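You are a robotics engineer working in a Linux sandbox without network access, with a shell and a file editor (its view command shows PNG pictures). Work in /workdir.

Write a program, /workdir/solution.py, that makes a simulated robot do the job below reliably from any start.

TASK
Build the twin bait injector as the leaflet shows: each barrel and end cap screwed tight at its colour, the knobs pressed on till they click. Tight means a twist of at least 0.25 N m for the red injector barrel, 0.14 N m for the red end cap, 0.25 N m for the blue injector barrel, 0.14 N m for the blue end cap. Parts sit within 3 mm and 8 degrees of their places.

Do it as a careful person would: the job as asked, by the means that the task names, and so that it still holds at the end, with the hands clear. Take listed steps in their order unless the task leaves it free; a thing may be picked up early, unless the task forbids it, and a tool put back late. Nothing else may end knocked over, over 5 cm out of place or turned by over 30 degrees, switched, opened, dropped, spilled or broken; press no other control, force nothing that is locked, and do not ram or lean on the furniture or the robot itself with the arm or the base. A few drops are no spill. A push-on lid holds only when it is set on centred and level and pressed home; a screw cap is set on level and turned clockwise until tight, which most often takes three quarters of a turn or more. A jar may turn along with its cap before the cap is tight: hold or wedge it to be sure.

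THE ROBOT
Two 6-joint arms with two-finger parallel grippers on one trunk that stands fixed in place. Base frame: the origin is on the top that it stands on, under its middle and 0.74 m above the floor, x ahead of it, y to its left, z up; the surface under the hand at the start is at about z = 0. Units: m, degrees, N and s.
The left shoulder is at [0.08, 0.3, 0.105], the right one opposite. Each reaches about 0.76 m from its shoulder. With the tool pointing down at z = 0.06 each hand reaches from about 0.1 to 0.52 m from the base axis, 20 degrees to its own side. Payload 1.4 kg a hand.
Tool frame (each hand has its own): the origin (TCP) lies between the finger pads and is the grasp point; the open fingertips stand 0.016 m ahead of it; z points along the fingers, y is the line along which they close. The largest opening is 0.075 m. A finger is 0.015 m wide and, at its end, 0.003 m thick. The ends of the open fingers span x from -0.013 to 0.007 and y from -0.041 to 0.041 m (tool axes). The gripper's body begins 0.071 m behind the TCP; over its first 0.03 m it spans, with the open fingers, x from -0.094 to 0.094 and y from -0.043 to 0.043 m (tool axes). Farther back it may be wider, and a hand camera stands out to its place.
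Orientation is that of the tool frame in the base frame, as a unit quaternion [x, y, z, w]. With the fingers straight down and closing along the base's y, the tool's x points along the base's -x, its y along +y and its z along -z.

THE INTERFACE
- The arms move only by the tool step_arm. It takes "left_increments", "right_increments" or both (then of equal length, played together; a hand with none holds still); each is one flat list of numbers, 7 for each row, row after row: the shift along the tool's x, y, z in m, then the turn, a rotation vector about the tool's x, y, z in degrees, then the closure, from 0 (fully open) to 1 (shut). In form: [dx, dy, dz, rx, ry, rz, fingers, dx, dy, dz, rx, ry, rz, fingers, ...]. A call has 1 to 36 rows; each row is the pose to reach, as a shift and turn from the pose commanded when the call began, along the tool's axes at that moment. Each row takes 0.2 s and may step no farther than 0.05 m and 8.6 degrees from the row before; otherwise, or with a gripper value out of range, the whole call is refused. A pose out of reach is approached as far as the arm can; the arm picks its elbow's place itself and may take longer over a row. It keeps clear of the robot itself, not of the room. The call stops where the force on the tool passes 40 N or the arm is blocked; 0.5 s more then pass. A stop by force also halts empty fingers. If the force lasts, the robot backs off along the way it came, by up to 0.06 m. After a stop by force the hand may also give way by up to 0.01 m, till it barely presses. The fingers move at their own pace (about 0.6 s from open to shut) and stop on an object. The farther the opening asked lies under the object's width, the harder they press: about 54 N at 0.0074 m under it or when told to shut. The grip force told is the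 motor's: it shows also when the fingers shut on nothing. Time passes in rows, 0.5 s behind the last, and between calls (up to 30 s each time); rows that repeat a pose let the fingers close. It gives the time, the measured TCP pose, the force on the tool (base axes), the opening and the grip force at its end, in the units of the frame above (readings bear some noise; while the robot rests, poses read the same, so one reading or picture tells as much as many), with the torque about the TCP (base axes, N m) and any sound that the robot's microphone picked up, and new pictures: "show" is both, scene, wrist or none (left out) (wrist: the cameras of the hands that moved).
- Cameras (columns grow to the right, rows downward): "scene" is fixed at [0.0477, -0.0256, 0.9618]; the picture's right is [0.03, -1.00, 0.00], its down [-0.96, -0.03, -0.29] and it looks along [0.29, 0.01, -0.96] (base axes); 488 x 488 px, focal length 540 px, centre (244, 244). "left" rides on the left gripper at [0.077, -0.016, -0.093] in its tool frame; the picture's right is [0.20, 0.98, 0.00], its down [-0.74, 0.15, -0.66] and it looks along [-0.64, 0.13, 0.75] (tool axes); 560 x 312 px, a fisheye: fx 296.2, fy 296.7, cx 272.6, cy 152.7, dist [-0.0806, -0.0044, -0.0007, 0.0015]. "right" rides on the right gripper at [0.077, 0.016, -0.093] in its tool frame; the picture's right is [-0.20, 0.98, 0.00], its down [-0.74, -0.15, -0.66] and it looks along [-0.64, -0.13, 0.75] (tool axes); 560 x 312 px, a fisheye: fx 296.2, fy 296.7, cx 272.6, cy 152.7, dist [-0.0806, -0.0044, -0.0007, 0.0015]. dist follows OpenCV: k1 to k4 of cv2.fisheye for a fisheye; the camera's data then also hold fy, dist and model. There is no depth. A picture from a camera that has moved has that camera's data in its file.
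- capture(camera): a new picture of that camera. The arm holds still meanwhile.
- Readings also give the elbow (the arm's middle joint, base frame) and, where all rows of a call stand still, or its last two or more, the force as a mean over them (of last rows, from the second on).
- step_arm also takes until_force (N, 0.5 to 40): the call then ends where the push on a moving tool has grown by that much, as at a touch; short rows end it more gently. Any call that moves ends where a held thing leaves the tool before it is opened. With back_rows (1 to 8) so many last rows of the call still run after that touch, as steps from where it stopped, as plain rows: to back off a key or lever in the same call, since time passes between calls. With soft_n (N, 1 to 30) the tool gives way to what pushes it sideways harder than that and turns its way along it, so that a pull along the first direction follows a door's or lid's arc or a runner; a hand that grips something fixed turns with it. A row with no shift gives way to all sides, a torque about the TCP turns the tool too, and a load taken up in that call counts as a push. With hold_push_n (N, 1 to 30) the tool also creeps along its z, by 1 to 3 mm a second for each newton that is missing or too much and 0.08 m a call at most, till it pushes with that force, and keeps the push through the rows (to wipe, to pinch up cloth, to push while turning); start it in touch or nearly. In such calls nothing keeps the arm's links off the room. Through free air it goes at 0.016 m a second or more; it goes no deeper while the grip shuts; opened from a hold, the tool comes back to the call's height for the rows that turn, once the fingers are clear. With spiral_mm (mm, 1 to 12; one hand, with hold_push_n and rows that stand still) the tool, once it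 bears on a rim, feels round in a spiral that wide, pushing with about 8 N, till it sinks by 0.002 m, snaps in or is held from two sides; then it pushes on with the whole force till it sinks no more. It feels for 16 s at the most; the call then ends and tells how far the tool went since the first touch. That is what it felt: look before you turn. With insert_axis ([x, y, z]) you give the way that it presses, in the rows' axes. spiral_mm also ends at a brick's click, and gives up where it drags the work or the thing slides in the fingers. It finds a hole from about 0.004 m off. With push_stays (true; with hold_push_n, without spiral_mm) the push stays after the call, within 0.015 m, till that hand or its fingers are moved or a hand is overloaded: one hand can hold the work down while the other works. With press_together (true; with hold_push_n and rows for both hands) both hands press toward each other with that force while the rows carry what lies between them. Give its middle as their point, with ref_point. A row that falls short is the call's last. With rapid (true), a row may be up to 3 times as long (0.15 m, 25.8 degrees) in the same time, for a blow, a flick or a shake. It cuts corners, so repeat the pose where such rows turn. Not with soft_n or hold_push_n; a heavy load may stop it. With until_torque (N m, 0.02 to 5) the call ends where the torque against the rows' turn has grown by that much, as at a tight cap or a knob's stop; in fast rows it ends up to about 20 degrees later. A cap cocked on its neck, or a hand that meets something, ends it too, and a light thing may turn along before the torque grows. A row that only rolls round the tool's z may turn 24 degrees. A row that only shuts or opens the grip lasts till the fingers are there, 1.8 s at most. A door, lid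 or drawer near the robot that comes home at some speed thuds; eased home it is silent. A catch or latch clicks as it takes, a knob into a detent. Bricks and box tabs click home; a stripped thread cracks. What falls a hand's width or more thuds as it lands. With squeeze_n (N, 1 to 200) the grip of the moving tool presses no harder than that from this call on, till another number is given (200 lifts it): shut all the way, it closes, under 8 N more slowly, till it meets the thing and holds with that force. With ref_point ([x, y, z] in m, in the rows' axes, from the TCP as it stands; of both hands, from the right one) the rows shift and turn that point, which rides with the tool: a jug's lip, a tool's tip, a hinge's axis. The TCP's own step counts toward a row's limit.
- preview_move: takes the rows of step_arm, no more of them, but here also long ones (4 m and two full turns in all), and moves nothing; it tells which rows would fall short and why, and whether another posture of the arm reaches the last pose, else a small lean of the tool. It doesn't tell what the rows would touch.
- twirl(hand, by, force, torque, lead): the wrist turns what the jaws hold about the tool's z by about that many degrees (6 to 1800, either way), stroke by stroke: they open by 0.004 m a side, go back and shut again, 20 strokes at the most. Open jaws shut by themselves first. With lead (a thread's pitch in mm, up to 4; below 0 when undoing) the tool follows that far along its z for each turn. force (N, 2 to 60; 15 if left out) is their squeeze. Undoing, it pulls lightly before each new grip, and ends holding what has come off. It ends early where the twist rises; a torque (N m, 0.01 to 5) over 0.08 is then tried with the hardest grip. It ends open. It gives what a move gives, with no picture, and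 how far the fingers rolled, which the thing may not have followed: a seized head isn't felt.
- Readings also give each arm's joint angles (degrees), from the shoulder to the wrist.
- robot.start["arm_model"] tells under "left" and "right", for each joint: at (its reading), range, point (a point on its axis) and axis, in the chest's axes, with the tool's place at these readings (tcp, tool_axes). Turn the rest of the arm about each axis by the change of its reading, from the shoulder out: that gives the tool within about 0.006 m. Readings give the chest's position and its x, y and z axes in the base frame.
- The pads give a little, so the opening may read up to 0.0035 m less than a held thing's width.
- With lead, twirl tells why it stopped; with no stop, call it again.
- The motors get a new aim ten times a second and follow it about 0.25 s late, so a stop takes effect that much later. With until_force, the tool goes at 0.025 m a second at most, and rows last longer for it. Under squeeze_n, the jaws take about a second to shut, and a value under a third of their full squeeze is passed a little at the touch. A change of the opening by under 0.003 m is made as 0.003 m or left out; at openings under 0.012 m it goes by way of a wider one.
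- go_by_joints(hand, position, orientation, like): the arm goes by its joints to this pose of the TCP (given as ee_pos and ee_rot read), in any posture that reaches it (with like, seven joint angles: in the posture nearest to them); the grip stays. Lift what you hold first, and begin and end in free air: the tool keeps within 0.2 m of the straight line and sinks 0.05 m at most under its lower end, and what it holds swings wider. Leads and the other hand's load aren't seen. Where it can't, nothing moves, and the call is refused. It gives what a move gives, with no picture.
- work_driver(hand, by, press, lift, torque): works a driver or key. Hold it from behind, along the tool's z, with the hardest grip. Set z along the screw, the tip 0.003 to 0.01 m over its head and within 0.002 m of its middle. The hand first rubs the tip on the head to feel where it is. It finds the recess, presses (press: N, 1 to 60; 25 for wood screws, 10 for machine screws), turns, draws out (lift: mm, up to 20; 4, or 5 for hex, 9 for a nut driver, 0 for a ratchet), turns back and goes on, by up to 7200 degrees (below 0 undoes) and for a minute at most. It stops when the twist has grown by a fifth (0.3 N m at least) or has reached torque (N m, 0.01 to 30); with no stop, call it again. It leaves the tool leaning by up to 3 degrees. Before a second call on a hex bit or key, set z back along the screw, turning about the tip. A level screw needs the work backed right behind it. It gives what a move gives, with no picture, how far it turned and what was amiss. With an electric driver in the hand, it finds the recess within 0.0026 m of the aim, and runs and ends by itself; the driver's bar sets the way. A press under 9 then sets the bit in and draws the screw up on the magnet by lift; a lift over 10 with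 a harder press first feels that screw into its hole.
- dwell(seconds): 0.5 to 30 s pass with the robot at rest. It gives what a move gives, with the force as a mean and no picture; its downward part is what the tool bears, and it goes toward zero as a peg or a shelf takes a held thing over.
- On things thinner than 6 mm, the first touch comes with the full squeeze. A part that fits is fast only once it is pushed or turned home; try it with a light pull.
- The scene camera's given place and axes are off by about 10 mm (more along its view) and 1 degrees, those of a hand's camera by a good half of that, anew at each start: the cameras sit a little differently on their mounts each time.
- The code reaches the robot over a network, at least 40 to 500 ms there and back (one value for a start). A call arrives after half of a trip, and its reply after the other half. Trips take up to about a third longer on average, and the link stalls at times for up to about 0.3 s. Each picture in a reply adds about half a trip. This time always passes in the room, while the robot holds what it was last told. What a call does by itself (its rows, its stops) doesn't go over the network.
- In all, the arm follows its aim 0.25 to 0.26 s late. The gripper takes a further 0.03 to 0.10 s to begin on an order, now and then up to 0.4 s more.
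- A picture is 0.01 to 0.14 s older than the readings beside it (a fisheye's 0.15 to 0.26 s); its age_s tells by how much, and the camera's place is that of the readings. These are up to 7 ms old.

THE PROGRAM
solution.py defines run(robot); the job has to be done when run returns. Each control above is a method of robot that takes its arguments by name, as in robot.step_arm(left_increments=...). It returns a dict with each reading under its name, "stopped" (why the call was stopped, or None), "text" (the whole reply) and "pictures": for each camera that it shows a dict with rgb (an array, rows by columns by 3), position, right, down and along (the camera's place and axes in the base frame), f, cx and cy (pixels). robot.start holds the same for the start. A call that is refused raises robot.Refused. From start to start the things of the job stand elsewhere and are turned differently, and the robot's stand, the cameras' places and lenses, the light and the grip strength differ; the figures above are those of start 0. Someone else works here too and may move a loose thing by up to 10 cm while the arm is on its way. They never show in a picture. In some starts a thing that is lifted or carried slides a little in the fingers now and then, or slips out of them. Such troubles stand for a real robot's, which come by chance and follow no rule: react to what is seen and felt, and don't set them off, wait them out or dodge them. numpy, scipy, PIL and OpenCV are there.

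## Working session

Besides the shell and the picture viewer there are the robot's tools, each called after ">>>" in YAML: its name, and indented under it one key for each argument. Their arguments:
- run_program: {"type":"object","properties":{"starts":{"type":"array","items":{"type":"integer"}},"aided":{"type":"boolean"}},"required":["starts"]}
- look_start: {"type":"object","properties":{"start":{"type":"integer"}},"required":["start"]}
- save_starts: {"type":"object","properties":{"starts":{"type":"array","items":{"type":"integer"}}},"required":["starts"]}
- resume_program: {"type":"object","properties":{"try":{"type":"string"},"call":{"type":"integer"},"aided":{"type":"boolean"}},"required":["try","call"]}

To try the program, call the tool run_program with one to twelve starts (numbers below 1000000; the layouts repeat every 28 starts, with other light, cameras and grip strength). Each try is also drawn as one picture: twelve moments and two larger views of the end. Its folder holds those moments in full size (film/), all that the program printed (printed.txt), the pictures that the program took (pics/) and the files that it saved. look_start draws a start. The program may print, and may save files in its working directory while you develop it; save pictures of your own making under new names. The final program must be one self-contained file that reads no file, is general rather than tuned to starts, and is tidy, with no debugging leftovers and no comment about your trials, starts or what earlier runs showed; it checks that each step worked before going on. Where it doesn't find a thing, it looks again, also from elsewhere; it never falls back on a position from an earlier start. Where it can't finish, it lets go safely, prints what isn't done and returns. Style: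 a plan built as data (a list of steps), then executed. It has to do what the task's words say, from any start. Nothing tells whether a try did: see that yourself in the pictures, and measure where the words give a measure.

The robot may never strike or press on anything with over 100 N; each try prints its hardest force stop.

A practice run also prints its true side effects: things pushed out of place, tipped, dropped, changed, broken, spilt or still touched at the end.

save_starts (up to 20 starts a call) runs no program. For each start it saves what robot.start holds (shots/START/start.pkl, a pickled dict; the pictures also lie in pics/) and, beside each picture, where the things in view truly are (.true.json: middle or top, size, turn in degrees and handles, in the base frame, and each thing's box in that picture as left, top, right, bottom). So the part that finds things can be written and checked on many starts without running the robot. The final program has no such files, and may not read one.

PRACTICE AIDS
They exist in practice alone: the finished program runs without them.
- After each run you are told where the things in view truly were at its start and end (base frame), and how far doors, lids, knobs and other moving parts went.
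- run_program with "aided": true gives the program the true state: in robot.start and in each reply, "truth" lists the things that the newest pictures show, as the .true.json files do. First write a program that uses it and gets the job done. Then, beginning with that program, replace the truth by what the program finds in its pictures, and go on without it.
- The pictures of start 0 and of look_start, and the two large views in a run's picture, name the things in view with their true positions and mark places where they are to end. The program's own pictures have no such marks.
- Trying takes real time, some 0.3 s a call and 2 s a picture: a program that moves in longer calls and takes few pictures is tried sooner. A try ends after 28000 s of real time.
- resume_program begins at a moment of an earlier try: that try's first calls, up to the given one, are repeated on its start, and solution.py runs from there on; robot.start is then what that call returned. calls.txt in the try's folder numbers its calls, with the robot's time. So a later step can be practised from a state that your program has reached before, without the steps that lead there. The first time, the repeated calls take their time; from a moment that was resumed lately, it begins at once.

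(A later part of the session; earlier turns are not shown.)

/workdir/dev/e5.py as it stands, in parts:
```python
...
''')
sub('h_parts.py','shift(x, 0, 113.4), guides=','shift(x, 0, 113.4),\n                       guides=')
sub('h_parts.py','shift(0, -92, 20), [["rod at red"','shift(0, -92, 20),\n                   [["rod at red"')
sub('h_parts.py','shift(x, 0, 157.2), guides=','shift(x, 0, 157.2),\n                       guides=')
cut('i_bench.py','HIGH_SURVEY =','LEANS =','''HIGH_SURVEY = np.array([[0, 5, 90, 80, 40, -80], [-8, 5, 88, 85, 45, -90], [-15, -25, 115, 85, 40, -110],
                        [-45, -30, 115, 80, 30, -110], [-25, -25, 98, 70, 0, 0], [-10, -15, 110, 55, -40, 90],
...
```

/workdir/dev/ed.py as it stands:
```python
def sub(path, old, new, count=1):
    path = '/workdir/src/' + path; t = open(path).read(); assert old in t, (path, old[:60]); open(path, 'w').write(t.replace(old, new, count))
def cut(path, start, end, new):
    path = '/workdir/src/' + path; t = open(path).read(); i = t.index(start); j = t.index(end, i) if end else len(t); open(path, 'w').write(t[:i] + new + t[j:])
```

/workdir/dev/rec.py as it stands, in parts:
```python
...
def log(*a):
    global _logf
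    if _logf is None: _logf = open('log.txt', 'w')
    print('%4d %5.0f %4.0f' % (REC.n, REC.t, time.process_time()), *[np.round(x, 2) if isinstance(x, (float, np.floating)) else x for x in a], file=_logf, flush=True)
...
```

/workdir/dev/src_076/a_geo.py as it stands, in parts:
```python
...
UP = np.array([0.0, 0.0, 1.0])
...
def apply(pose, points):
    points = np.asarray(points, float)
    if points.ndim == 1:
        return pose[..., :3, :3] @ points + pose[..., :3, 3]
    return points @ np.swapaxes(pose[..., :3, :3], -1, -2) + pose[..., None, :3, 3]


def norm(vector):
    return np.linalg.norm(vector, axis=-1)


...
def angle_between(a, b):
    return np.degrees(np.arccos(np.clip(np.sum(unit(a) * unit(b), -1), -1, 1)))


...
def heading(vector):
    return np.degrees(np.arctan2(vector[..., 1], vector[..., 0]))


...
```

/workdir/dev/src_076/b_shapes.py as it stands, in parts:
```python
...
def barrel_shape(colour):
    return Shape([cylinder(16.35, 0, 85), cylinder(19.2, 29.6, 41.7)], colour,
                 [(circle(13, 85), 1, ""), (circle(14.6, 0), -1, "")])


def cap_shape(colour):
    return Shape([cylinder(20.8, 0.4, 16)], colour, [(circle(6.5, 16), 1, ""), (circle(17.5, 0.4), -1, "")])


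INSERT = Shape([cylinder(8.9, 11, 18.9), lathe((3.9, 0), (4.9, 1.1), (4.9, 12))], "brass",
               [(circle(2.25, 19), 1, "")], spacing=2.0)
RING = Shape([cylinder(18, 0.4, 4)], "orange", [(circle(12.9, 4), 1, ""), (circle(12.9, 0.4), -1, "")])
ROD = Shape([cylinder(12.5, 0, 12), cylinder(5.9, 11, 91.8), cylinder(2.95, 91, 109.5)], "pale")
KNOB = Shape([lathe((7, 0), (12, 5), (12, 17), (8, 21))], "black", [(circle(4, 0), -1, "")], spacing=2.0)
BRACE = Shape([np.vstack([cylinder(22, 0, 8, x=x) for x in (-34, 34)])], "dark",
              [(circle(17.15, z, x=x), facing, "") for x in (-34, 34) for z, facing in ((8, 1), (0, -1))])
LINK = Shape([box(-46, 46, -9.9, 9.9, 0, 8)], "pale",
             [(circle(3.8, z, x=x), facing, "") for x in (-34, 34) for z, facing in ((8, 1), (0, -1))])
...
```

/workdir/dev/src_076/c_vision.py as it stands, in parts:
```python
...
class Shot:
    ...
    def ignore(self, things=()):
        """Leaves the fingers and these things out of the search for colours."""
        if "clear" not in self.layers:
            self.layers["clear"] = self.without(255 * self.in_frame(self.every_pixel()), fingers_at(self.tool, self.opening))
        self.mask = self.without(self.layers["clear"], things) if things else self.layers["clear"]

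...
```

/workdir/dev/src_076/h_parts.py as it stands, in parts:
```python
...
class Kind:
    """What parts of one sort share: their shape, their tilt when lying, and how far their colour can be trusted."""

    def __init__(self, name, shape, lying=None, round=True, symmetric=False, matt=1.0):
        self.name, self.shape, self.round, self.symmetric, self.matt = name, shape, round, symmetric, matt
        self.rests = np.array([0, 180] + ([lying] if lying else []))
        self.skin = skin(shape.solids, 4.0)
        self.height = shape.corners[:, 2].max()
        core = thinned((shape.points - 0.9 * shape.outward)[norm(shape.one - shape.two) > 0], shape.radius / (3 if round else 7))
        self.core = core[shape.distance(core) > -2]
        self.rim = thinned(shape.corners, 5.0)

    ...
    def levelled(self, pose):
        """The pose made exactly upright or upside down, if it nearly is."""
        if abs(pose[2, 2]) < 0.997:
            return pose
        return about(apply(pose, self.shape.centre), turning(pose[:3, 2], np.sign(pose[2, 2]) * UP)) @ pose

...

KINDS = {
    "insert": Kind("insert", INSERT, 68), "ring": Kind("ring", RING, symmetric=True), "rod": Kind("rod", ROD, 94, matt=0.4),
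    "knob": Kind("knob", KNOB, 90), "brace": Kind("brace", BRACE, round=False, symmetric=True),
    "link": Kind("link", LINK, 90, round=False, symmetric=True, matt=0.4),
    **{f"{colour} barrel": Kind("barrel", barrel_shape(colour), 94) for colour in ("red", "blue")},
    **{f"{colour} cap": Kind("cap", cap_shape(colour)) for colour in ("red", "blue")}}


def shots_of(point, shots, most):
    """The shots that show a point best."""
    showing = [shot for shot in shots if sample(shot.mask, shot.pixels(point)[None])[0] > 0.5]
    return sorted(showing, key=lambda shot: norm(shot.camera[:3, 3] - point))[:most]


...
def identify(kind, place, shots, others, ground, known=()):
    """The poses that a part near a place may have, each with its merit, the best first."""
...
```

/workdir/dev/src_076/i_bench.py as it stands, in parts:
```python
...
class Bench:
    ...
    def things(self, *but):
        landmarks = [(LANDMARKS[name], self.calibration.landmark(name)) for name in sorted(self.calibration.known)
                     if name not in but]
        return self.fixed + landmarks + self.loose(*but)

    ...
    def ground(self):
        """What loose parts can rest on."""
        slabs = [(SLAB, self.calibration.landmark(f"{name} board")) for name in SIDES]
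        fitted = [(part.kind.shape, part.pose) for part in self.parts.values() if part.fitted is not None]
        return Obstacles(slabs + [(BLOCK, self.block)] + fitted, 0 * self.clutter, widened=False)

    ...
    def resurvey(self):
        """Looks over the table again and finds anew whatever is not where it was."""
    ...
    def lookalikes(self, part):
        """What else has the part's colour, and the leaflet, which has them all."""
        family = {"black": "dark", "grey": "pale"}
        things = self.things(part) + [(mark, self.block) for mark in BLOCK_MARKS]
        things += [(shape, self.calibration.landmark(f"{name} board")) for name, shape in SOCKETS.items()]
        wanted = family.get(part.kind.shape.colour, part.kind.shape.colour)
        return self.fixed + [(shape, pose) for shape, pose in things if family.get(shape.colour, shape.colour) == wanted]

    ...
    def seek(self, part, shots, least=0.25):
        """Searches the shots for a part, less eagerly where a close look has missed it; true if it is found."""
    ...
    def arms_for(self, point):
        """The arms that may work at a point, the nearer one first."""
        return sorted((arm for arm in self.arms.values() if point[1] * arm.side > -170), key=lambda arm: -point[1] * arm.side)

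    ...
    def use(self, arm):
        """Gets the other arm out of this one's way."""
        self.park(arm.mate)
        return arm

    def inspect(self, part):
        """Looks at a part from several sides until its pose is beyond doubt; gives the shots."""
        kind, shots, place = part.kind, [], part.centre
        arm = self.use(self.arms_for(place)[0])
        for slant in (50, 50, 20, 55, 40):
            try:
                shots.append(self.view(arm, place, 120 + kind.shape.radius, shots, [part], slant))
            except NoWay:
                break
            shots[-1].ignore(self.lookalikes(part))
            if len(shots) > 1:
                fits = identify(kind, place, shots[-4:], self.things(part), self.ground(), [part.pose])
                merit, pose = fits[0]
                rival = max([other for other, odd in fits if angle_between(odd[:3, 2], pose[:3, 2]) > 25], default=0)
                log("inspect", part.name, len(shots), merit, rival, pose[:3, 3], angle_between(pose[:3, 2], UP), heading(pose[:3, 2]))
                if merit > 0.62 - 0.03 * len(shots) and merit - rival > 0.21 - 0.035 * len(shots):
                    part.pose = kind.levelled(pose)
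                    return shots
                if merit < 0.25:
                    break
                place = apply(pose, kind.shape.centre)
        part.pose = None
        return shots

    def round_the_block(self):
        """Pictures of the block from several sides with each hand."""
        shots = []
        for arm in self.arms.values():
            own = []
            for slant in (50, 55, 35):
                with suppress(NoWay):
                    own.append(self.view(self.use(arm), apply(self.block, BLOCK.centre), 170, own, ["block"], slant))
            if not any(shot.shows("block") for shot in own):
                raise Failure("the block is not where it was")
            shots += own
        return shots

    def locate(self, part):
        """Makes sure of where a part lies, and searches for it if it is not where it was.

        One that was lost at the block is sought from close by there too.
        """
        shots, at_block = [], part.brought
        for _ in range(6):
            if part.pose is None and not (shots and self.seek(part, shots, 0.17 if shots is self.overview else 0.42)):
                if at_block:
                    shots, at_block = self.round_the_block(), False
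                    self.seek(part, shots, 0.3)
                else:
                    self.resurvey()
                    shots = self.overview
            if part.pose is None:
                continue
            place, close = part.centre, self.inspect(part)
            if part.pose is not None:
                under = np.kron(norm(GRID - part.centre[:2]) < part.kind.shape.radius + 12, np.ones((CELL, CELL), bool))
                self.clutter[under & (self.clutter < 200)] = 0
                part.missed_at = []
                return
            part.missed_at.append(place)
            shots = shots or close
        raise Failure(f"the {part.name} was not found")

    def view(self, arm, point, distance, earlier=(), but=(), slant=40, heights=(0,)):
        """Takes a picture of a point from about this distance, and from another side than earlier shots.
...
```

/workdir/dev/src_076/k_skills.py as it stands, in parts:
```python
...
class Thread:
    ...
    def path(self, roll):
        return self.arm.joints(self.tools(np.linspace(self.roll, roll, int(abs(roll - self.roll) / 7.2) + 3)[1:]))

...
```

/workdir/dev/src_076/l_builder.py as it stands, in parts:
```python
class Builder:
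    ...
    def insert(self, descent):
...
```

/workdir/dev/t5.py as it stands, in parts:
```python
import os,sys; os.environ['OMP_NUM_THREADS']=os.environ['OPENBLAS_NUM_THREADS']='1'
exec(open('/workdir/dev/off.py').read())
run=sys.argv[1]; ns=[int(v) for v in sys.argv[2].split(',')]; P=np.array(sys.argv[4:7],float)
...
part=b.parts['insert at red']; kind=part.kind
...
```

```bash
cd /workdir; python3 - <<'E'
import sys; sys.path.insert(0,'/workdir/dev')
from ed import *
sub('h_parts.py','their shape, their tilt when lying,','their shape, their tilts when lying,')
sub('h_parts.py','lying=None','lying=()')
sub('h_parts.py','np.array([0, 180] + ([lying] if lying else []))','np.array([0, 180, *lying])')
cut('h_parts.py','KINDS = {','\n\n\ndef shots_of','''KINDS = {
    "insert": Kind("insert", INSERT, (90, 68)), "ring": Kind("ring", RING, symmetric=True),
    "rod": Kind("rod", ROD, (94,), matt=0.4), "knob": Kind("knob", KNOB, (90,)),
    "brace": Kind("brace", BRACE, round=False, symmetric=True),
    "link": Kind("link", LINK, (90,), round=False, symmetric=True, matt=0.4),
    **{f"{colour} barrel": Kind("barrel", barrel_shape(colour), (94,)) for colour in ("red", "blue")},
    **{f"{colour} cap": Kind("cap", cap_shape(colour)) for colour in ("red", "blue")}}''')
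cut('i_bench.py','    def inspect(self, part):','    def round_the_block','''    def inspect(self, part):
        """Looks at a part from several sides until its pose is beyond doubt; gives the shots.

        Failing that, a weaker fit will do if it has no rival and has held still from one look to the next.
        """
        kind, shots, place, found = part.kind, [], part.centre, None
        arm = self.use(self.arms_for(place)[0])
        for slant in (50, 50, 20, 55, 40):
            try:
                shots.append(self.view(arm, place, 120 + kind.shape.radius, shots, [part], slant))
            except NoWay:
                break
            shots[-1].ignore(self.lookalikes(part))
            if len(shots) > 1:
                fits = identify(kind, place, shots[-4:], self.things(part), self.ground(), [part.pose])
                merit, pose = fits[0]
                rival = max([other for other, odd in fits if angle_between(odd[:3, 2], pose[:3, 2]) > 25], default=0)
                log("inspect", part.name, len(shots), merit, rival, pose[:3, 3], angle_between(pose[:3, 2], UP), heading(pose[:3, 2]))
                before, place = place, apply(pose, kind.shape.centre)
                sure = merit > 0.62 - 0.03 * len(shots)
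                steady = merit > 0.33 and len(shots) > 2 and norm(place - before) < 2
                if (sure or steady) and merit - rival > 0.21 - 0.035 * len(shots):
                    found = kind.levelled(pose)
                    if sure:
                        break
                elif merit < 0.25:
                    found = None
                    break
        part.pose = found
        return shots

''')
sub('i_bench.py','''                if at_block:
                    shots, at_block = self.round_the_block(), False
                    self.seek(part, shots, 0.3)
                else:
                    self.resurvey()
                    shots = self.overview
            if part.pose is None:
''','''                if at_block:
                    shots, at_block = self.round_the_block(), False
                else:
                    self.resurvey()
                    shots = self.overview
                if part.pose is None:
                    self.seek(part, shots, 0.08 if shots is self.overview else 0.3)
            if part.pose is None:
''')
E
python3 dev/t5.py 077 159,161,163,165,167 76 409 361 20 | head -6; dev/build.sh dev/rec.py
```

```text
0.41 share 0.5 cov 0.66 spill 0.0 gap -0.1 [400.75 356.23  20.76] 87 -149
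0.26 share 0.32 cov 0.66 spill 0.04 gap -1.8 [399.4  355.13  20.86] 101 -24
0.26 share 0.24 cov 0.65 spill 0.04 gap -1.2 [398.36 355.24  20.68] 96 99
0.22 share 0.16 cov 0.64 spill 0.05 gap 0.0 [398.3  356.41  20.49] 79 91
0.21 share 0.3 cov 0.61 spill 0.03 gap -0.3 [399.73 354.9   21.81] 15 21
0.2 share 0.25 cov 0.63 spill 0.04 gap 0.8 [398.48 355.8   21.7 ] 52 98
2909 solution.py
```

>>> run_program:
  starts: [173,181,182,183,184,185,186,187,188,189,190,191]

```text
start 173: the program ran to its end; ended at 2853 s after 1173 calls; force stops 0; side effects: none; picture: runs/078_start173/film.png
truly, at the start (base frame, m): blending block middle [0.39, 0.124, 0.024], turned -84.0 degrees; nozzle insert middle [0.401, 0.348, 0.021], turned 122.0 degrees; seal ring middle [0.303, 0.361, 0.023], turned -87.0 degrees; plunger rod middle [0.429, 0.291, 0.067], turned -87.0 degrees; barrel brace middle [0.248, 0.321, 0.024], turned -87.0 degrees; nozzle insert middle [0.348, -0.183, 0.022], turned 177.0 degrees; seal ring middle [0.281, -0.194, 0.023], turned -97.0 degrees; plunger rod middle [0.412, -0.133, 0.067], turned -97.0 degrees; link bar middle [0.229, -0.149, 0.024], turned -97.0 degrees; red injector barrel middle [0.411, 0.43, 0.023], turned 42.0 degrees; red end cap middle [0.364, 0.364, 0.02], turned -87.0 degrees; push knob middle [0.293, 0.19, 0.012], turned 122.0 degrees; blue injector barrel middle [0.403, -0.208, 0.055], turned -97.0 degrees; blue end cap middle [0.347, -0.264, 0.008], turned -11.0 degrees; push knob middle [0.347, -0.044, 0.011], turned -76.0 degrees; injector parts board middle [0.34, 0.325, 0.012], turned -87.0 degrees
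truly, at the end (base frame, m): blending block middle [0.203, 0.034, 0.024], turned -91.0 degrees; seal ring middle [0.203, 0.068, 0.036], turned -161.0 degrees; plunger rod middle [0.203, 0.068, 0.112], turned -146.0 degrees; barrel brace middle [0.203, 0.034, 0.084], turned 89.0 degrees; seal ring middle [0.203, 0.0, 0.036], turned -94.0 degrees; plunger rod middle [0.202, 0.0, 0.112], turned -53.0 degrees; link bar middle [0.202, 0.033, 0.153], turned -91.0 degrees; red injector barrel middle [0.203, 0.068, 0.08], turned -49.0 degrees; red end cap middle [0.203, 0.068, 0.121], turned -149.0 degrees; push knob middle [0.203, 0.068, 0.168], turned 11.0 degrees; blue injector barrel middle [0.202, 0.0, 0.08], turned -150.0 degrees; blue end cap middle [0.202, 0.0, 0.121], turned 28.0 degrees; push knob middle [0.202, 0.0, 0.168], turned 171.0 degrees; injector parts board middle [0.34, 0.325, 0.012], turned -87.0 degrees; blue t-shirt middle [0.354, 0.587, 0.03], its own corners (two of the hem, then the upper outer ends) [[0.388, 0.7, 0.003], [0.296, 0.592, 0.002], [0.311, 0.579, 0.014], [0.429, 0.626, 0.001]], the middle of its top edge [0.325, 0.524, 0.005], 19% lying open; injector parts board middle [0.32, -0.16, 0.012], turned -97.0 degrees
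fit red barrel: the red barrel was not gripped
fit rod at blue: the rod at blue does not sit in its place
The injector is built.

start 181: the program ran to its end; ended at 3140 s after 1226 calls; force stops 0; side effects: none; picture: runs/078_start181/film.png
truly, at the start (base frame, m): blending block middle [0.286, -0.114, 0.024], turned 160.0 degrees; nozzle insert middle [0.365, -0.02, 0.008], turned -180.0 degrees; seal ring middle [0.344, 0.163, 0.023], turned -104.0 degrees; plunger rod middle [0.445, 0.059, 0.067], turned -104.0 degrees; barrel brace middle [0.279, 0.14, 0.024], turned -104.0 degrees; nozzle insert middle [0.41, -0.492, 0.01], turned -115.0 degrees; seal ring middle [0.304, -0.424, 0.023], turned -90.0 degrees; plunger rod middle [0.427, -0.348, 0.067], turned -90.0 degrees; link bar middle [0.247, -0.386, 0.024], turned -90.0 degrees; red injector barrel middle [0.463, 0.133, 0.055], turned -104.0 degrees; red end cap middle [0.415, 0.208, 0.008], turned -79.0 degrees; push knob middle [0.314, -0.006, 0.012], turned -12.0 degrees; blue injector barrel middle [0.427, -0.424, 0.055], turned -90.0 degrees; blue end cap middle [0.365, -0.424, 0.02], turned -90.0 degrees; push knob middle [0.4, -0.272, 0.011], turned -4.0 degrees; blue t-shirt middle [0.354, 0.387, 0.03], its own corners (two of the hem, then the upper outer ends) [[0.388, 0.5, 0.003], [0.296, 0.392, 0.002], [0.311, 0.378, 0.014], [0.429, 0.426, 0.001]], the middle of its top edge [0.325, 0.324, 0.005], 19% lying open
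truly, at the end (base frame, m): blending block middle [0.217, -0.037, 0.024], turned -89.0 degrees; seal ring middle [0.216, -0.003, 0.036], turned -135.0 degrees; plunger rod middle [0.216, -0.002, 0.112], turned -134.0 degrees; barrel brace middle [0.217, -0.036, 0.084], turned -89.0 degrees; seal ring middle [0.218, -0.07, 0.036], turned 3.0 degrees; plunger rod middle [0.218, -0.07, 0.112], turned -25.0 degrees; link bar middle [0.217, -0.037, 0.153], turned 92.0 degrees; red injector barrel middle [0.216, -0.003, 0.08], turned 121.0 degrees; red end cap middle [0.216, -0.003, 0.121], turned 145.0 degrees; push knob middle [0.216, -0.002, 0.168], turned -76.0 degrees; blue injector barrel middle [0.218, -0.071, 0.08], turned -14.0 degrees; blue end cap middle [0.218, -0.071, 0.121], turned -30.0 degrees; push knob middle [0.218, -0.07, 0.168], turned -43.0 degrees; injector parts board middle [0.339, -0.386, 0.012], turned -90.0 degrees; leaflet middle [0.598, -0.233, 0.133], turned -91.0 degrees; injector parts board middle [0.369, 0.118, 0.012], turned -104.0 degrees
fit insert at blue: the insert at blue is not where it was
fit rod at blue: the rod at blue does not sit in its place
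fit red cap: stopped in row 11 (left hand): the held thing left the tool; the commanded pose is now the measured one
The injector is built.

start 182: the program ran to its end; ended at 2179 s after 948 calls; force stops 0; side effects: none; picture: runs/078_start182/film.png
truly, at the start (base frame, m): blending block middle [0.367, -0.057, 0.024], turned -148.0 degrees; nozzle insert middle [0.394, 0.225, 0.01], turned -31.0 degrees; seal ring middle [0.336, 0.177, 0.023], turned -92.0 degrees; plunger rod middle [0.456, 0.097, 0.067], turned -92.0 degrees; barrel brace middle [0.277, 0.141, 0.024], turned -92.0 degrees; nozzle insert middle [0.252, -0.291, 0.01], turned 30.0 degrees; seal ring middle [0.279, -0.467, 0.023], turned -94.0 degrees; plunger rod middle [0.406, -0.399, 0.067], turned -94.0 degrees; link bar middle [0.224, -0.426, 0.024], turned -94.0 degrees; red injector barrel middle [0.455, 0.273, 0.019], turned 107.0 degrees; red end cap middle [0.397, 0.175, 0.02], turned -92.0 degrees; push knob middle [0.404, 0.11, 0.023], turned 47.0 degrees; blue injector barrel middle [0.402, -0.475, 0.055], turned -94.0 degrees; blue end cap middle [0.34, -0.471, 0.02], turned -94.0 degrees; push knob middle [0.303, -0.289, 0.011], turned -155.0 degrees; blue t-shirt middle [0.354, 0.387, 0.03], its own corners (two of the hem, then the upper outer ends) [[0.388, 0.5, 0.003], [0.296, 0.392, 0.002], [0.311, 0.378, 0.014], [0.429, 0.426, 0.001]], the middle of its top edge [0.325, 0.324, 0.005], 19% lying open
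truly, at the end (base frame, m): blending block middle [0.218, -0.052, 0.024], turned -103.0 degrees; seal ring middle [0.226, -0.019, 0.036], turned -125.0 degrees; plunger rod middle [0.226, -0.018, 0.112], turned -132.0 degrees; barrel brace middle [0.218, -0.051, 0.084], turned -103.0 degrees; seal ring middle [0.211, -0.085, 0.036], turned 3.0 degrees; plunger rod middle [0.211, -0.085, 0.112], turned -20.0 degrees; link bar middle [0.218, -0.051, 0.153], turned 77.0 degrees; red injector barrel middle [0.226, -0.018, 0.08], turned -134.0 degrees; red end cap middle [0.226, -0.018, 0.121], turned -129.0 degrees; push knob middle [0.226, -0.019, 0.168], turned -32.0 degrees; blue injector barrel middle [0.211, -0.085, 0.08], turned -47.0 degrees; blue end cap middle [0.211, -0.085, 0.121], turned -9.0 degrees; push knob middle [0.211, -0.085, 0.168], turned -101.0 degrees; blue t-shirt middle [0.354, 0.387, 0.03], its own corners (two of the hem, then the upper outer ends) [[0.388, 0.5, 0.003], [0.296, 0.392, 0.002], [0.311, 0.378, 0.014], [0.429, 0.426, 0.001]], the middle of its top edge [0.325, 0.324, 0.005], 19% lying open; injector parts board middle [0.316, -0.432, 0.012], turned -94.0 degrees; leaflet middle [0.601, -0.167, 0.133], turned -90.0 degrees
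The injector is built.

start 183: the program ran to its end; ended at 2381 s after 945 calls; force stops 0; side effects: none; picture: runs/078_start183/film.png
truly, at the start (base frame, m): blending block middle [0.387, -0.193, 0.024], turned 90.0 degrees; nozzle insert middle [0.358, 0.121, 0.022], turned -53.0 degrees; seal ring middle [0.334, 0.175, 0.023], turned -91.0 degrees; plunger rod middle [0.456, 0.097, 0.067], turned -91.0 degrees; barrel brace middle [0.277, 0.138, 0.024], turned -91.0 degrees; nozzle insert middle [0.365, -0.298, 0.008], turned -157.0 degrees; seal ring middle [0.314, -0.458, 0.023], turned -82.0 degrees; plunger rod middle [0.425, -0.365, 0.067], turned -82.0 degrees; link bar middle [0.252, -0.428, 0.024], turned -82.0 degrees; red injector barrel middle [0.457, 0.173, 0.055], turned -91.0 degrees; red end cap middle [0.395, 0.174, 0.02], turned -91.0 degrees; push knob middle [0.399, 0.033, 0.011], turned 29.0 degrees; blue injector barrel middle [0.551, -0.398, 0.019], turned -164.0 degrees; blue end cap middle [0.332, -0.523, 0.008], turned -32.0 degrees; push knob middle [0.363, -0.374, 0.023], turned -82.0 degrees; blue t-shirt middle [0.354, 0.387, 0.03], its own corners (two of the hem, then the upper outer ends) [[0.388, 0.5, 0.003], [0.296, 0.392, 0.002], [0.311, 0.378, 0.014], [0.429, 0.426, 0.001]], the middle of its top edge [0.325, 0.324, 0.005], 19% lying open
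truly, at the end (base frame, m): blending block middle [0.208, -0.037, 0.024], turned 91.0 degrees; seal ring middle [0.208, -0.071, 0.036], turned -158.0 degrees; plunger rod middle [0.208, -0.071, 0.112], turned -137.0 degrees; barrel brace middle [0.207, -0.036, 0.084], turned -89.0 degrees; seal ring middle [0.207, -0.003, 0.036], turned 11.0 degrees; plunger rod middle [0.207, -0.002, 0.112], turned -12.0 degrees; link bar middle [0.207, -0.036, 0.153], turned 91.0 degrees; red injector barrel middle [0.208, -0.071, 0.08], turned -160.0 degrees; red end cap middle [0.208, -0.071, 0.121], turned -151.0 degrees; push knob middle [0.208, -0.071, 0.168], turned 25.0 degrees; blue injector barrel middle [0.207, -0.003, 0.08], turned 58.0 degrees; blue end cap middle [0.207, -0.003, 0.121], turned 98.0 degrees; push knob middle [0.207, -0.003, 0.168], turned -1.0 degrees; blue t-shirt middle [0.354, 0.387, 0.03], its own corners (two of the hem, then the upper outer ends) [[0.388, 0.5, 0.003], [0.296, 0.392, 0.002], [0.311, 0.378, 0.014], [0.429, 0.426, 0.001]], the middle of its top edge [0.325, 0.324, 0.005], 19% lying open; injector parts board middle [0.343, -0.415, 0.012], turned -82.0 degrees; injector parts board middle [0.369, 0.137, 0.012], turned -91.0 degrees
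fit blue barrel: stopped in row 16 (right hand): the held thing left the tool; the commanded pose is now the measured one
The injector is built.

start 184: the program ran to its end; ended at 2132 s after 938 calls; force stops 0; side effects: none; picture: runs/078_start184/film.png
truly, at the start (base frame, m): blending block middle [0.372, -0.013, 0.024], turned -176.0 degrees; nozzle insert middle [0.324, 0.237, 0.022], turned -45.0 degrees; seal ring middle [0.326, 0.28, 0.023], turned -91.0 degrees; plunger rod middle [0.448, 0.203, 0.067], turned -91.0 degrees; barrel brace middle [0.269, 0.243, 0.024], turned -91.0 degrees; nozzle insert middle [0.367, -0.383, 0.01], turned -40.0 degrees; seal ring middle [0.343, -0.292, 0.023], turned -98.0 degrees; plunger rod middle [0.475, -0.233, 0.067], turned -98.0 degrees; link bar middle [0.291, -0.246, 0.024], turned -98.0 degrees; red injector barrel middle [0.449, 0.279, 0.055], turned -91.0 degrees; red end cap middle [0.387, 0.28, 0.02], turned -91.0 degrees; push knob middle [0.291, 0.126, 0.011], turned 102.0 degrees; blue injector barrel middle [0.478, -0.349, 0.03], turned -124.0 degrees; blue end cap middle [0.312, -0.347, 0.008], turned 17.0 degrees; push knob middle [0.425, -0.144, 0.011], turned -114.0 degrees; injector parts board middle [0.383, -0.259, 0.012], turned -98.0 degrees
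truly, at the end (base frame, m): blending block middle [0.209, -0.008, 0.024], turned -101.0 degrees; seal ring middle [0.216, 0.026, 0.036], turned -133.0 degrees; plunger rod middle [0.216, 0.024, 0.112], turned -136.0 degrees; barrel brace middle [0.209, -0.008, 0.084], turned 79.0 degrees; seal ring middle [0.202, -0.041, 0.036], turned -14.0 degrees; plunger rod middle [0.202, -0.042, 0.112], turned -43.0 degrees; link bar middle [0.209, -0.009, 0.153], turned -101.0 degrees; red injector barrel middle [0.216, 0.025, 0.08], turned -174.0 degrees; red end cap middle [0.216, 0.025, 0.121], turned -147.0 degrees; push knob middle [0.216, 0.024, 0.168], turned 72.0 degrees; blue injector barrel middle [0.203, -0.042, 0.08], turned -160.0 degrees; blue end cap middle [0.203, -0.042, 0.121], turned 175.0 degrees; push knob middle [0.202, -0.042, 0.168], turned 136.0 degrees; blue t-shirt middle [0.354, 0.487, 0.03], its own corners (two of the hem, then the upper outer ends) [[0.388, 0.6, 0.003], [0.296, 0.492, 0.002], [0.311, 0.478, 0.014], [0.429, 0.526, 0.001]], the middle of its top edge [0.325, 0.424, 0.005], 19% lying open; injector parts board middle [0.383, -0.259, 0.012], turned -98.0 degrees; injector parts board middle [0.361, 0.242, 0.012], turned -91.0 degrees
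The injector is built.

start 185: the program ran to its end; ended at 2654 s after 1139 calls; force stops 0; side effects: none; picture: runs/078_start185/film.png
truly, at the start (base frame, m): blending block middle [0.383, -0.102, 0.024], turned 38.0 degrees; nozzle insert middle [0.314, 0.052, 0.008], turned -177.0 degrees; seal ring middle [0.34, 0.217, 0.023], turned -104.0 degrees; plunger rod middle [0.442, 0.114, 0.067], turned -104.0 degrees; barrel brace middle [0.276, 0.193, 0.024], turned -104.0 degrees; nozzle insert middle [0.294, -0.251, 0.01], turned -104.0 degrees; seal ring middle [0.31, -0.382, 0.023], turned -90.0 degrees; plunger rod middle [0.434, -0.307, 0.067], turned -90.0 degrees; link bar middle [0.254, -0.344, 0.024], turned -90.0 degrees; red injector barrel middle [0.46, 0.187, 0.055], turned -104.0 degrees; red end cap middle [0.4, 0.202, 0.02], turned -104.0 degrees; push knob middle [0.366, 0.072, 0.012], turned -14.0 degrees; blue injector barrel middle [0.404, -0.462, 0.019], turned -138.0 degrees; blue end cap middle [0.341, -0.445, 0.008], turned -9.0 degrees; push knob middle [0.353, -0.305, 0.023], turned -150.0 degrees; injector parts board middle [0.346, -0.344, 0.012], turned -90.0 degrees
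truly, at the end (base frame, m): blending block middle [0.192, -0.01, 0.024], turned 91.0 degrees; seal ring middle [0.193, -0.043, 0.036], turned -147.0 degrees; plunger rod middle [0.192, -0.044, 0.112], turned -144.0 degrees; barrel brace middle [0.192, -0.01, 0.084], turned -89.0 degrees; seal ring middle [0.192, 0.025, 0.036], turned -2.0 degrees; plunger rod middle [0.192, 0.025, 0.112], turned -16.0 degrees; link bar middle [0.192, -0.01, 0.153], turned 91.0 degrees; red injector barrel middle [0.193, -0.044, 0.08], turned -14.0 degrees; red end cap middle [0.193, -0.044, 0.121], turned -151.0 degrees; push knob middle [0.192, -0.044, 0.168], turned -61.0 degrees; blue injector barrel middle [0.192, 0.024, 0.08], turned 24.0 degrees; blue end cap middle [0.192, 0.024, 0.121], turned 171.0 degrees; push knob middle [0.192, 0.025, 0.168], turned -79.0 degrees; blue t-shirt middle [0.354, 0.437, 0.03], its own corners (two of the hem, then the upper outer ends) [[0.388, 0.55, 0.003], [0.296, 0.442, 0.002], [0.311, 0.428, 0.014], [0.429, 0.476, 0.001]], the middle of its top edge [0.325, 0.374, 0.005], 19% lying open; injector parts board middle [0.346, -0.344, 0.012], turned -90.0 degrees; striped lure body middle [0.443, 0.69, 0.036], turned -90.0 degrees
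fit blue barrel: stopped in row 6 (right hand): the held thing left the tool; the commanded pose is now the measured one
fit blue barrel: the blue barrel was not gripped
fit blue cap: stopped in row 6 (right hand): the held thing left the tool; the commanded pose is now the measured one
The injector is built.

start 186: the program ran to its end; ended at 2428 s after 1074 calls; force stops 0; side effects: none; picture: runs/078_start186/film.png
truly, at the start (base frame, m): blending block middle [0.28, -0.079, 0.024], turned 138.0 degrees; nozzle insert middle [0.234, 0.331, 0.01], turned -5.0 degrees; seal ring middle [0.271, 0.268, 0.023], turned -90.0 degrees; plunger rod middle [0.394, 0.192, 0.067], turned -90.0 degrees; barrel brace middle [0.214, 0.23, 0.024], turned -90.0 degrees; nozzle insert middle [0.308, -0.213, 0.022], turned 122.0 degrees; seal ring middle [0.29, -0.307, 0.023], turned -96.0 degrees; plunger rod middle [0.421, -0.244, 0.067], turned -96.0 degrees; link bar middle [0.238, -0.263, 0.024], turned -96.0 degrees; red injector barrel middle [0.486, 0.182, 0.019], turned 126.0 degrees; red end cap middle [0.332, 0.268, 0.02], turned -90.0 degrees; push knob middle [0.303, 0.199, 0.023], turned -142.0 degrees; blue injector barrel middle [0.336, -0.39, 0.02], turned -160.0 degrees; blue end cap middle [0.289, -0.374, 0.008], turned 46.0 degrees; push knob middle [0.359, -0.237, 0.023], turned -96.0 degrees; injector parts board middle [0.329, -0.272, 0.012], turned -96.0 degrees
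truly, at the end (base frame, m): blending block middle [0.221, 0.002, 0.024], turned -89.0 degrees; seal ring middle [0.221, 0.036, 0.036], turned 172.0 degrees; plunger rod middle [0.221, 0.036, 0.112], turned -131.0 degrees; barrel brace middle [0.221, 0.002, 0.084], turned -90.0 degrees; seal ring middle [0.222, -0.033, 0.036], turned 1.0 degrees; plunger rod middle [0.222, -0.032, 0.112], turned -39.0 degrees; link bar middle [0.221, 0.002, 0.153], turned -89.0 degrees; red injector barrel middle [0.221, 0.036, 0.08], turned -128.0 degrees; red end cap middle [0.221, 0.036, 0.121], turned -135.0 degrees; push knob middle [0.221, 0.036, 0.168], turned 179.0 degrees; blue injector barrel middle [0.222, -0.032, 0.08], turned 16.0 degrees; blue end cap middle [0.222, -0.032, 0.121], turned 178.0 degrees; push knob middle [0.222, -0.032, 0.168], turned -46.0 degrees; blue t-shirt middle [0.304, 0.487, 0.03], its own corners (two of the hem, then the upper outer ends) [[0.338, 0.6, 0.003], [0.246, 0.492, 0.002], [0.261, 0.478, 0.014], [0.379, 0.526, 0.001]], the middle of its top edge [0.275, 0.424, 0.005], 19% lying open; injector parts board middle [0.329, -0.272, 0.012], turned -96.0 degrees; injector parts board middle [0.306, 0.23, 0.012], turned -90.0 degrees
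fit red barrel: stopped in row 11 (left hand): the held thing left the tool; the commanded pose is now the measured one
The injector is built.

start 187: the program ran to its end; ended at 3140 s after 1162 calls; force stops 0; side effects: none; picture: runs/078_start187/film.png
truly, at the start (base frame, m): blending block middle [0.355, 0.07, 0.024], turned -33.0 degrees; nozzle insert middle [0.27, 0.386, 0.01], turned 48.0 degrees; seal ring middle [0.321, 0.346, 0.023], turned -78.0 degrees; plunger rod middle [0.457, 0.297, 0.067], turned -78.0 degrees; barrel brace middle [0.273, 0.297, 0.024], turned -78.0 degrees; nozzle insert middle [0.338, -0.052, 0.01], turned 125.0 degrees; seal ring middle [0.251, -0.179, 0.023], turned -120.0 degrees; plunger rod middle [0.396, -0.174, 0.067], turned -120.0 degrees; link bar middle [0.221, -0.118, 0.024], turned -120.0 degrees; red injector barrel middle [0.452, 0.429, 0.019], turned -23.0 degrees; red end cap middle [0.38, 0.358, 0.02], turned -78.0 degrees; push knob middle [0.358, 0.249, 0.023], turned -112.0 degrees; blue injector barrel middle [0.383, -0.42, 0.019], turned -98.0 degrees; blue end cap middle [0.304, -0.209, 0.02], turned -120.0 degrees; push knob middle [0.317, -0.159, 0.023], turned -117.0 degrees; injector parts board middle [0.363, 0.316, 0.012], turned -78.0 degrees
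truly, at the end (base frame, m): blending block middle [0.21, 0.042, 0.024], turned -77.0 degrees; seal ring middle [0.203, 0.075, 0.036], turned -146.0 degrees; plunger rod middle [0.203, 0.075, 0.112], turned 150.0 degrees; barrel brace middle [0.21, 0.042, 0.084], turned -77.0 degrees; seal ring middle [0.218, 0.008, 0.036], turned -98.0 degrees; plunger rod middle [0.218, 0.009, 0.112], turned -77.0 degrees; link bar middle [0.21, 0.042, 0.153], turned -77.0 degrees; red injector barrel middle [0.203, 0.075, 0.08], turned -4.0 degrees; red end cap middle [0.203, 0.075, 0.121], turned -180.0 degrees; push knob middle [0.203, 0.075, 0.168], turned -162.0 degrees; blue injector barrel middle [0.218, 0.009, 0.08], turned -30.0 degrees; blue end cap middle [0.218, 0.009, 0.121], turned -107.0 degrees; push knob middle [0.218, 0.009, 0.168], turned -77.0 degrees; injector parts board middle [0.363, 0.317, 0.012], turned -78.0 degrees; blue t-shirt middle [0.354, 0.587, 0.03], its own corners (two of the hem, then the upper outer ends) [[0.388, 0.7, 0.003], [0.296, 0.592, 0.002], [0.311, 0.579, 0.014], [0.429, 0.626, 0.001]], the middle of its top edge [0.325, 0.524, 0.005], 19% lying open; injector parts board middle [0.301, -0.163, 0.012], turned -120.0 degrees
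fit rod at red: stopped in row 11 (left hand): the held thing left the tool; the commanded pose is now the measured one
The injector is built.

start 188: the program ran to its end; ended at 2913 s after 1283 calls; force stops 0; side effects: none; picture: runs/078_start188/film.png
truly, at the start (base frame, m): blending block middle [0.312, -0.047, 0.024], turned 14.0 degrees; nozzle insert middle [0.392, 0.128, 0.01], turned -74.0 degrees; seal ring middle [0.321, 0.268, 0.023], turned -90.0 degrees; plunger rod middle [0.444, 0.192, 0.067], turned -90.0 degrees; barrel brace middle [0.264, 0.23, 0.024], turned -90.0 degrees; nozzle insert middle [0.247, -0.294, 0.02], turned 18.0 degrees; seal ring middle [0.245, -0.347, 0.023], turned -81.0 degrees; plunger rod middle [0.354, -0.252, 0.067], turned -81.0 degrees; link bar middle [0.182, -0.319, 0.024], turned -81.0 degrees; red injector barrel middle [0.47, 0.334, 0.019], turned 44.0 degrees; red end cap middle [0.406, 0.239, 0.02], turned -178.0 degrees; push knob middle [0.382, 0.192, 0.023], turned -90.0 degrees; blue injector barrel middle [0.366, -0.328, 0.055], turned -81.0 degrees; blue end cap middle [0.305, -0.337, 0.02], turned -81.0 degrees; push knob middle [0.272, -0.236, 0.023], turned 38.0 degrees; injector parts board middle [0.356, 0.23, 0.012], turned -90.0 degrees
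truly, at the end (base frame, m): blending block middle [0.217, -0.003, 0.024], turned -90.0 degrees; seal ring middle [0.216, 0.032, 0.036], turned -142.0 degrees; plunger rod middle [0.216, 0.031, 0.112], turned -159.0 degrees; barrel brace middle [0.217, -0.002, 0.084], turned -89.0 degrees; seal ring middle [0.217, -0.037, 0.036], turned 112.0 degrees; plunger rod middle [0.217, -0.037, 0.112], turned -25.0 degrees; link bar middle [0.216, -0.003, 0.153], turned -88.0 degrees; red injector barrel middle [0.216, 0.031, 0.08], turned -164.0 degrees; red end cap middle [0.216, 0.031, 0.121], turned -134.0 degrees; push knob middle [0.216, 0.031, 0.168], turned -133.0 degrees; blue injector barrel middle [0.217, -0.037, 0.08], turned -67.0 degrees; blue end cap middle [0.217, -0.037, 0.121], turned -5.0 degrees; push knob middle [0.217, -0.037, 0.168], turned 116.0 degrees; blue t-shirt middle [0.354, 0.487, 0.03], its own corners (two of the hem, then the upper outer ends) [[0.388, 0.6, 0.003], [0.296, 0.492, 0.002], [0.311, 0.478, 0.014], [0.429, 0.526, 0.001]], the middle of its top edge [0.325, 0.424, 0.005], 19% lying open; injector parts board middle [0.273, -0.304, 0.012], turned -81.0 degrees; injector parts board middle [0.355, 0.227, 0.012], turned -89.0 degrees
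fit ring at blue: the ring at blue does not sit in its place
fit ring at blue: no grip was found for the ring at blue
fit ring at blue: the ring at blue does not sit in its place
The injector is built.

start 189: the program ran to its end; ended at 2255 s after 936 calls; force stops 0; side effects: none; picture: runs/078_start189/film.png
truly, at the start (base frame, m): blending block middle [0.299, -0.081, 0.024], turned 99.0 degrees; nozzle insert middle [0.283, 0.169, 0.023], turned -65.0 degrees; seal ring middle [0.251, 0.238, 0.023], turned -65.0 degrees; plunger rod middle [0.395, 0.22, 0.067], turned -65.0 degrees; barrel brace middle [0.215, 0.179, 0.024], turned -65.0 degrees; nozzle insert middle [0.273, -0.193, 0.01], turned -95.0 degrees; seal ring middle [0.29, -0.343, 0.023], turned -92.0 degrees; plunger rod middle [0.415, -0.271, 0.067], turned -92.0 degrees; link bar middle [0.234, -0.303, 0.024], turned -92.0 degrees; red injector barrel middle [0.497, 0.297, 0.019], turned 177.0 degrees; red end cap middle [0.307, 0.263, 0.02], turned -65.0 degrees; push knob middle [0.34, 0.172, 0.023], turned 22.0 degrees; blue injector barrel middle [0.424, -0.419, 0.019], turned -98.0 degrees; blue end cap middle [0.346, -0.393, 0.016], turned -11.0 degrees; push knob middle [0.356, -0.235, 0.023], turned -132.0 degrees; injector parts board middle [0.326, -0.306, 0.012], turned -92.0 degrees
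truly, at the end (base frame, m): blending block middle [0.211, -0.038, 0.024], turned 90.0 degrees; seal ring middle [0.212, -0.072, 0.036], turned -120.0 degrees; plunger rod middle [0.211, -0.072, 0.112], turned -120.0 degrees; barrel brace middle [0.21, -0.038, 0.084], turned -90.0 degrees; seal ring middle [0.21, -0.004, 0.036], turned -11.0 degrees; plunger rod middle [0.211, -0.004, 0.112], turned -34.0 degrees; link bar middle [0.211, -0.038, 0.153], turned -90.0 degrees; red injector barrel middle [0.211, -0.072, 0.08], turned -132.0 degrees; red end cap middle [0.211, -0.072, 0.121], turned -131.0 degrees; push knob middle [0.211, -0.072, 0.168], turned 10.0 degrees; blue injector barrel middle [0.21, -0.004, 0.08], turned -63.0 degrees; blue end cap middle [0.21, -0.004, 0.121], turned 117.0 degrees; push knob middle [0.211, -0.004, 0.168], turned -99.0 degrees; blue t-shirt middle [0.304, 0.487, 0.03], its own corners (two of the hem, then the upper outer ends) [[0.338, 0.6, 0.003], [0.246, 0.492, 0.002], [0.261, 0.478, 0.014], [0.379, 0.526, 0.001]], the middle of its top edge [0.275, 0.424, 0.005], 19% lying open; injector parts board middle [0.326, -0.306, 0.012], turned -92.0 degrees; injector parts board middle [0.299, 0.218, 0.012], turned -65.0 degrees
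The injector is built.

start 190: the program ran to its end; ended at 3222 s after 1417 calls; force stops 0; side effects: none; picture: runs/078_start190/film.png
truly, at the start (base frame, m): blending block middle [0.424, 0.038, 0.024], turned 111.0 degrees; nozzle insert middle [0.466, 0.372, 0.01], turned -56.0 degrees; seal ring middle [0.321, 0.318, 0.023], turned -90.0 degrees; plunger rod middle [0.444, 0.242, 0.067], turned -90.0 degrees; barrel brace middle [0.264, 0.28, 0.024], turned -90.0 degrees; nozzle insert middle [0.461, -0.14, 0.01], turned 92.0 degrees; seal ring middle [0.274, -0.235, 0.023], turned -82.0 degrees; plunger rod middle [0.384, -0.142, 0.067], turned -82.0 degrees; link bar middle [0.212, -0.206, 0.024], turned -82.0 degrees; red injector barrel middle [0.544, 0.253, 0.019], turned 140.0 degrees; red end cap middle [0.382, 0.266, 0.02], turned 18.0 degrees; push knob middle [0.318, 0.181, 0.011], turned 106.0 degrees; blue injector barrel middle [0.423, -0.237, 0.031], turned -152.0 degrees; blue end cap middle [0.334, -0.226, 0.02], turned -82.0 degrees; push knob middle [0.323, -0.178, 0.023], turned -170.0 degrees; injector parts board middle [0.356, 0.28, 0.012], turned -90.0 degrees
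truly, at the end (base frame, m): blending block middle [0.208, 0.026, 0.024], turned 89.0 degrees; barrel brace middle [0.207, 0.026, 0.084], turned -91.0 degrees; seal ring middle [0.209, 0.06, 0.036], turned -40.0 degrees; plunger rod middle [0.208, 0.06, 0.112], turned -113.0 degrees; link bar middle [0.208, 0.025, 0.153], turned -91.0 degrees; red end cap middle [0.207, -0.008, 0.121], turned -92.0 degrees; push knob middle [0.207, -0.008, 0.168], turned 127.0 degrees; blue injector barrel middle [0.208, 0.06, 0.08], turned 82.0 degrees; blue end cap middle [0.208, 0.06, 0.121], turned 45.0 degrees; push knob middle [0.208, 0.06, 0.168], turned -165.0 degrees; blue t-shirt middle [0.354, 0.537, 0.03], its own corners (two of the hem, then the upper outer ends) [[0.388, 0.65, 0.003], [0.296, 0.542, 0.002], [0.311, 0.528, 0.014], [0.429, 0.576, 0.001]], the middle of its top edge [0.325, 0.474, 0.005], 19% lying open; injector parts board middle [0.356, 0.28, 0.012], turned -90.0 degrees; injector parts board middle [0.304, -0.191, 0.012], turned -81.0 degrees
fit ring at blue: the ring at blue is not seen in the fingers
fit rod at blue: the rod at blue is not where it was
fit rod at blue: the rod at blue does not sit in its place
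fit blue cap: the block is not where it was
fit link: the link jams on its way down
The injector is built.

start 191: the program ran to its end; ended at 3002 s after 1133 calls; force stops 0; side effects: none; picture: runs/078_start191/film.png
truly, at the start (base frame, m): blending block middle [0.31, -0.066, 0.024], turned 162.0 degrees; nozzle insert middle [0.271, 0.142, 0.023], turned -90.0 degrees; seal ring middle [0.271, 0.218, 0.023], turned -90.0 degrees; plunger rod middle [0.394, 0.142, 0.067], turned -90.0 degrees; barrel brace middle [0.214, 0.18, 0.024], turned -90.0 degrees; nozzle insert middle [0.3, -0.431, 0.022], turned 139.0 degrees; seal ring middle [0.214, -0.426, 0.023], turned -86.0 degrees; plunger rod middle [0.331, -0.341, 0.067], turned -86.0 degrees; link bar middle [0.154, -0.392, 0.024], turned -86.0 degrees; red injector barrel middle [0.518, 0.204, 0.019], turned 166.0 degrees; red end cap middle [0.369, 0.264, 0.016], turned 17.0 degrees; push knob middle [0.378, 0.081, 0.011], turned -119.0 degrees; blue injector barrel middle [0.444, -0.377, 0.019], turned -160.0 degrees; blue end cap middle [0.283, -0.342, 0.02], turned -177.0 degrees; push knob middle [0.194, -0.294, 0.012], turned 158.0 degrees; injector parts board middle [0.306, 0.18, 0.012], turned -90.0 degrees
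truly, at the end (base frame, m): blending block middle [0.206, -0.039, 0.024], turned -90.0 degrees; seal ring middle [0.206, -0.004, 0.036], turned -123.0 degrees; plunger rod middle [0.205, -0.005, 0.112], turned -120.0 degrees; barrel brace middle [0.205, -0.038, 0.084], turned -90.0 degrees; seal ring middle [0.206, -0.073, 0.036], turned -7.0 degrees; plunger rod middle [0.206, -0.073, 0.112], turned -29.0 degrees; link bar middle [0.205, -0.039, 0.153], turned 91.0 degrees; red injector barrel middle [0.205, -0.005, 0.08], turned -106.0 degrees; red end cap middle [0.205, -0.005, 0.121], turned -77.0 degrees; push knob middle [0.205, -0.005, 0.168], turned -97.0 degrees; blue injector barrel middle [0.206, -0.073, 0.08], turned 108.0 degrees; blue end cap middle [0.206, -0.073, 0.121], turned -142.0 degrees; push knob middle [0.206, -0.073, 0.168], turned 67.0 degrees; blue t-shirt middle [0.304, 0.437, 0.03], its own corners (two of the hem, then the upper outer ends) [[0.338, 0.55, 0.003], [0.246, 0.442, 0.002], [0.261, 0.428, 0.014], [0.379, 0.476, 0.001]], the middle of its top edge [0.275, 0.374, 0.005], 19% lying open; injector parts board middle [0.246, -0.385, 0.012], turned -86.0 degrees; striped lure body middle [0.393, 0.69, 0.036], turned -90.0 degrees
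bring block: stopped in row 24 (right hand): the held thing left the tool; the commanded pose is now the measured one
fit link: stopped in row 13 (right hand): the held thing left the tool; the commanded pose is now the measured one
The injector is built.
```

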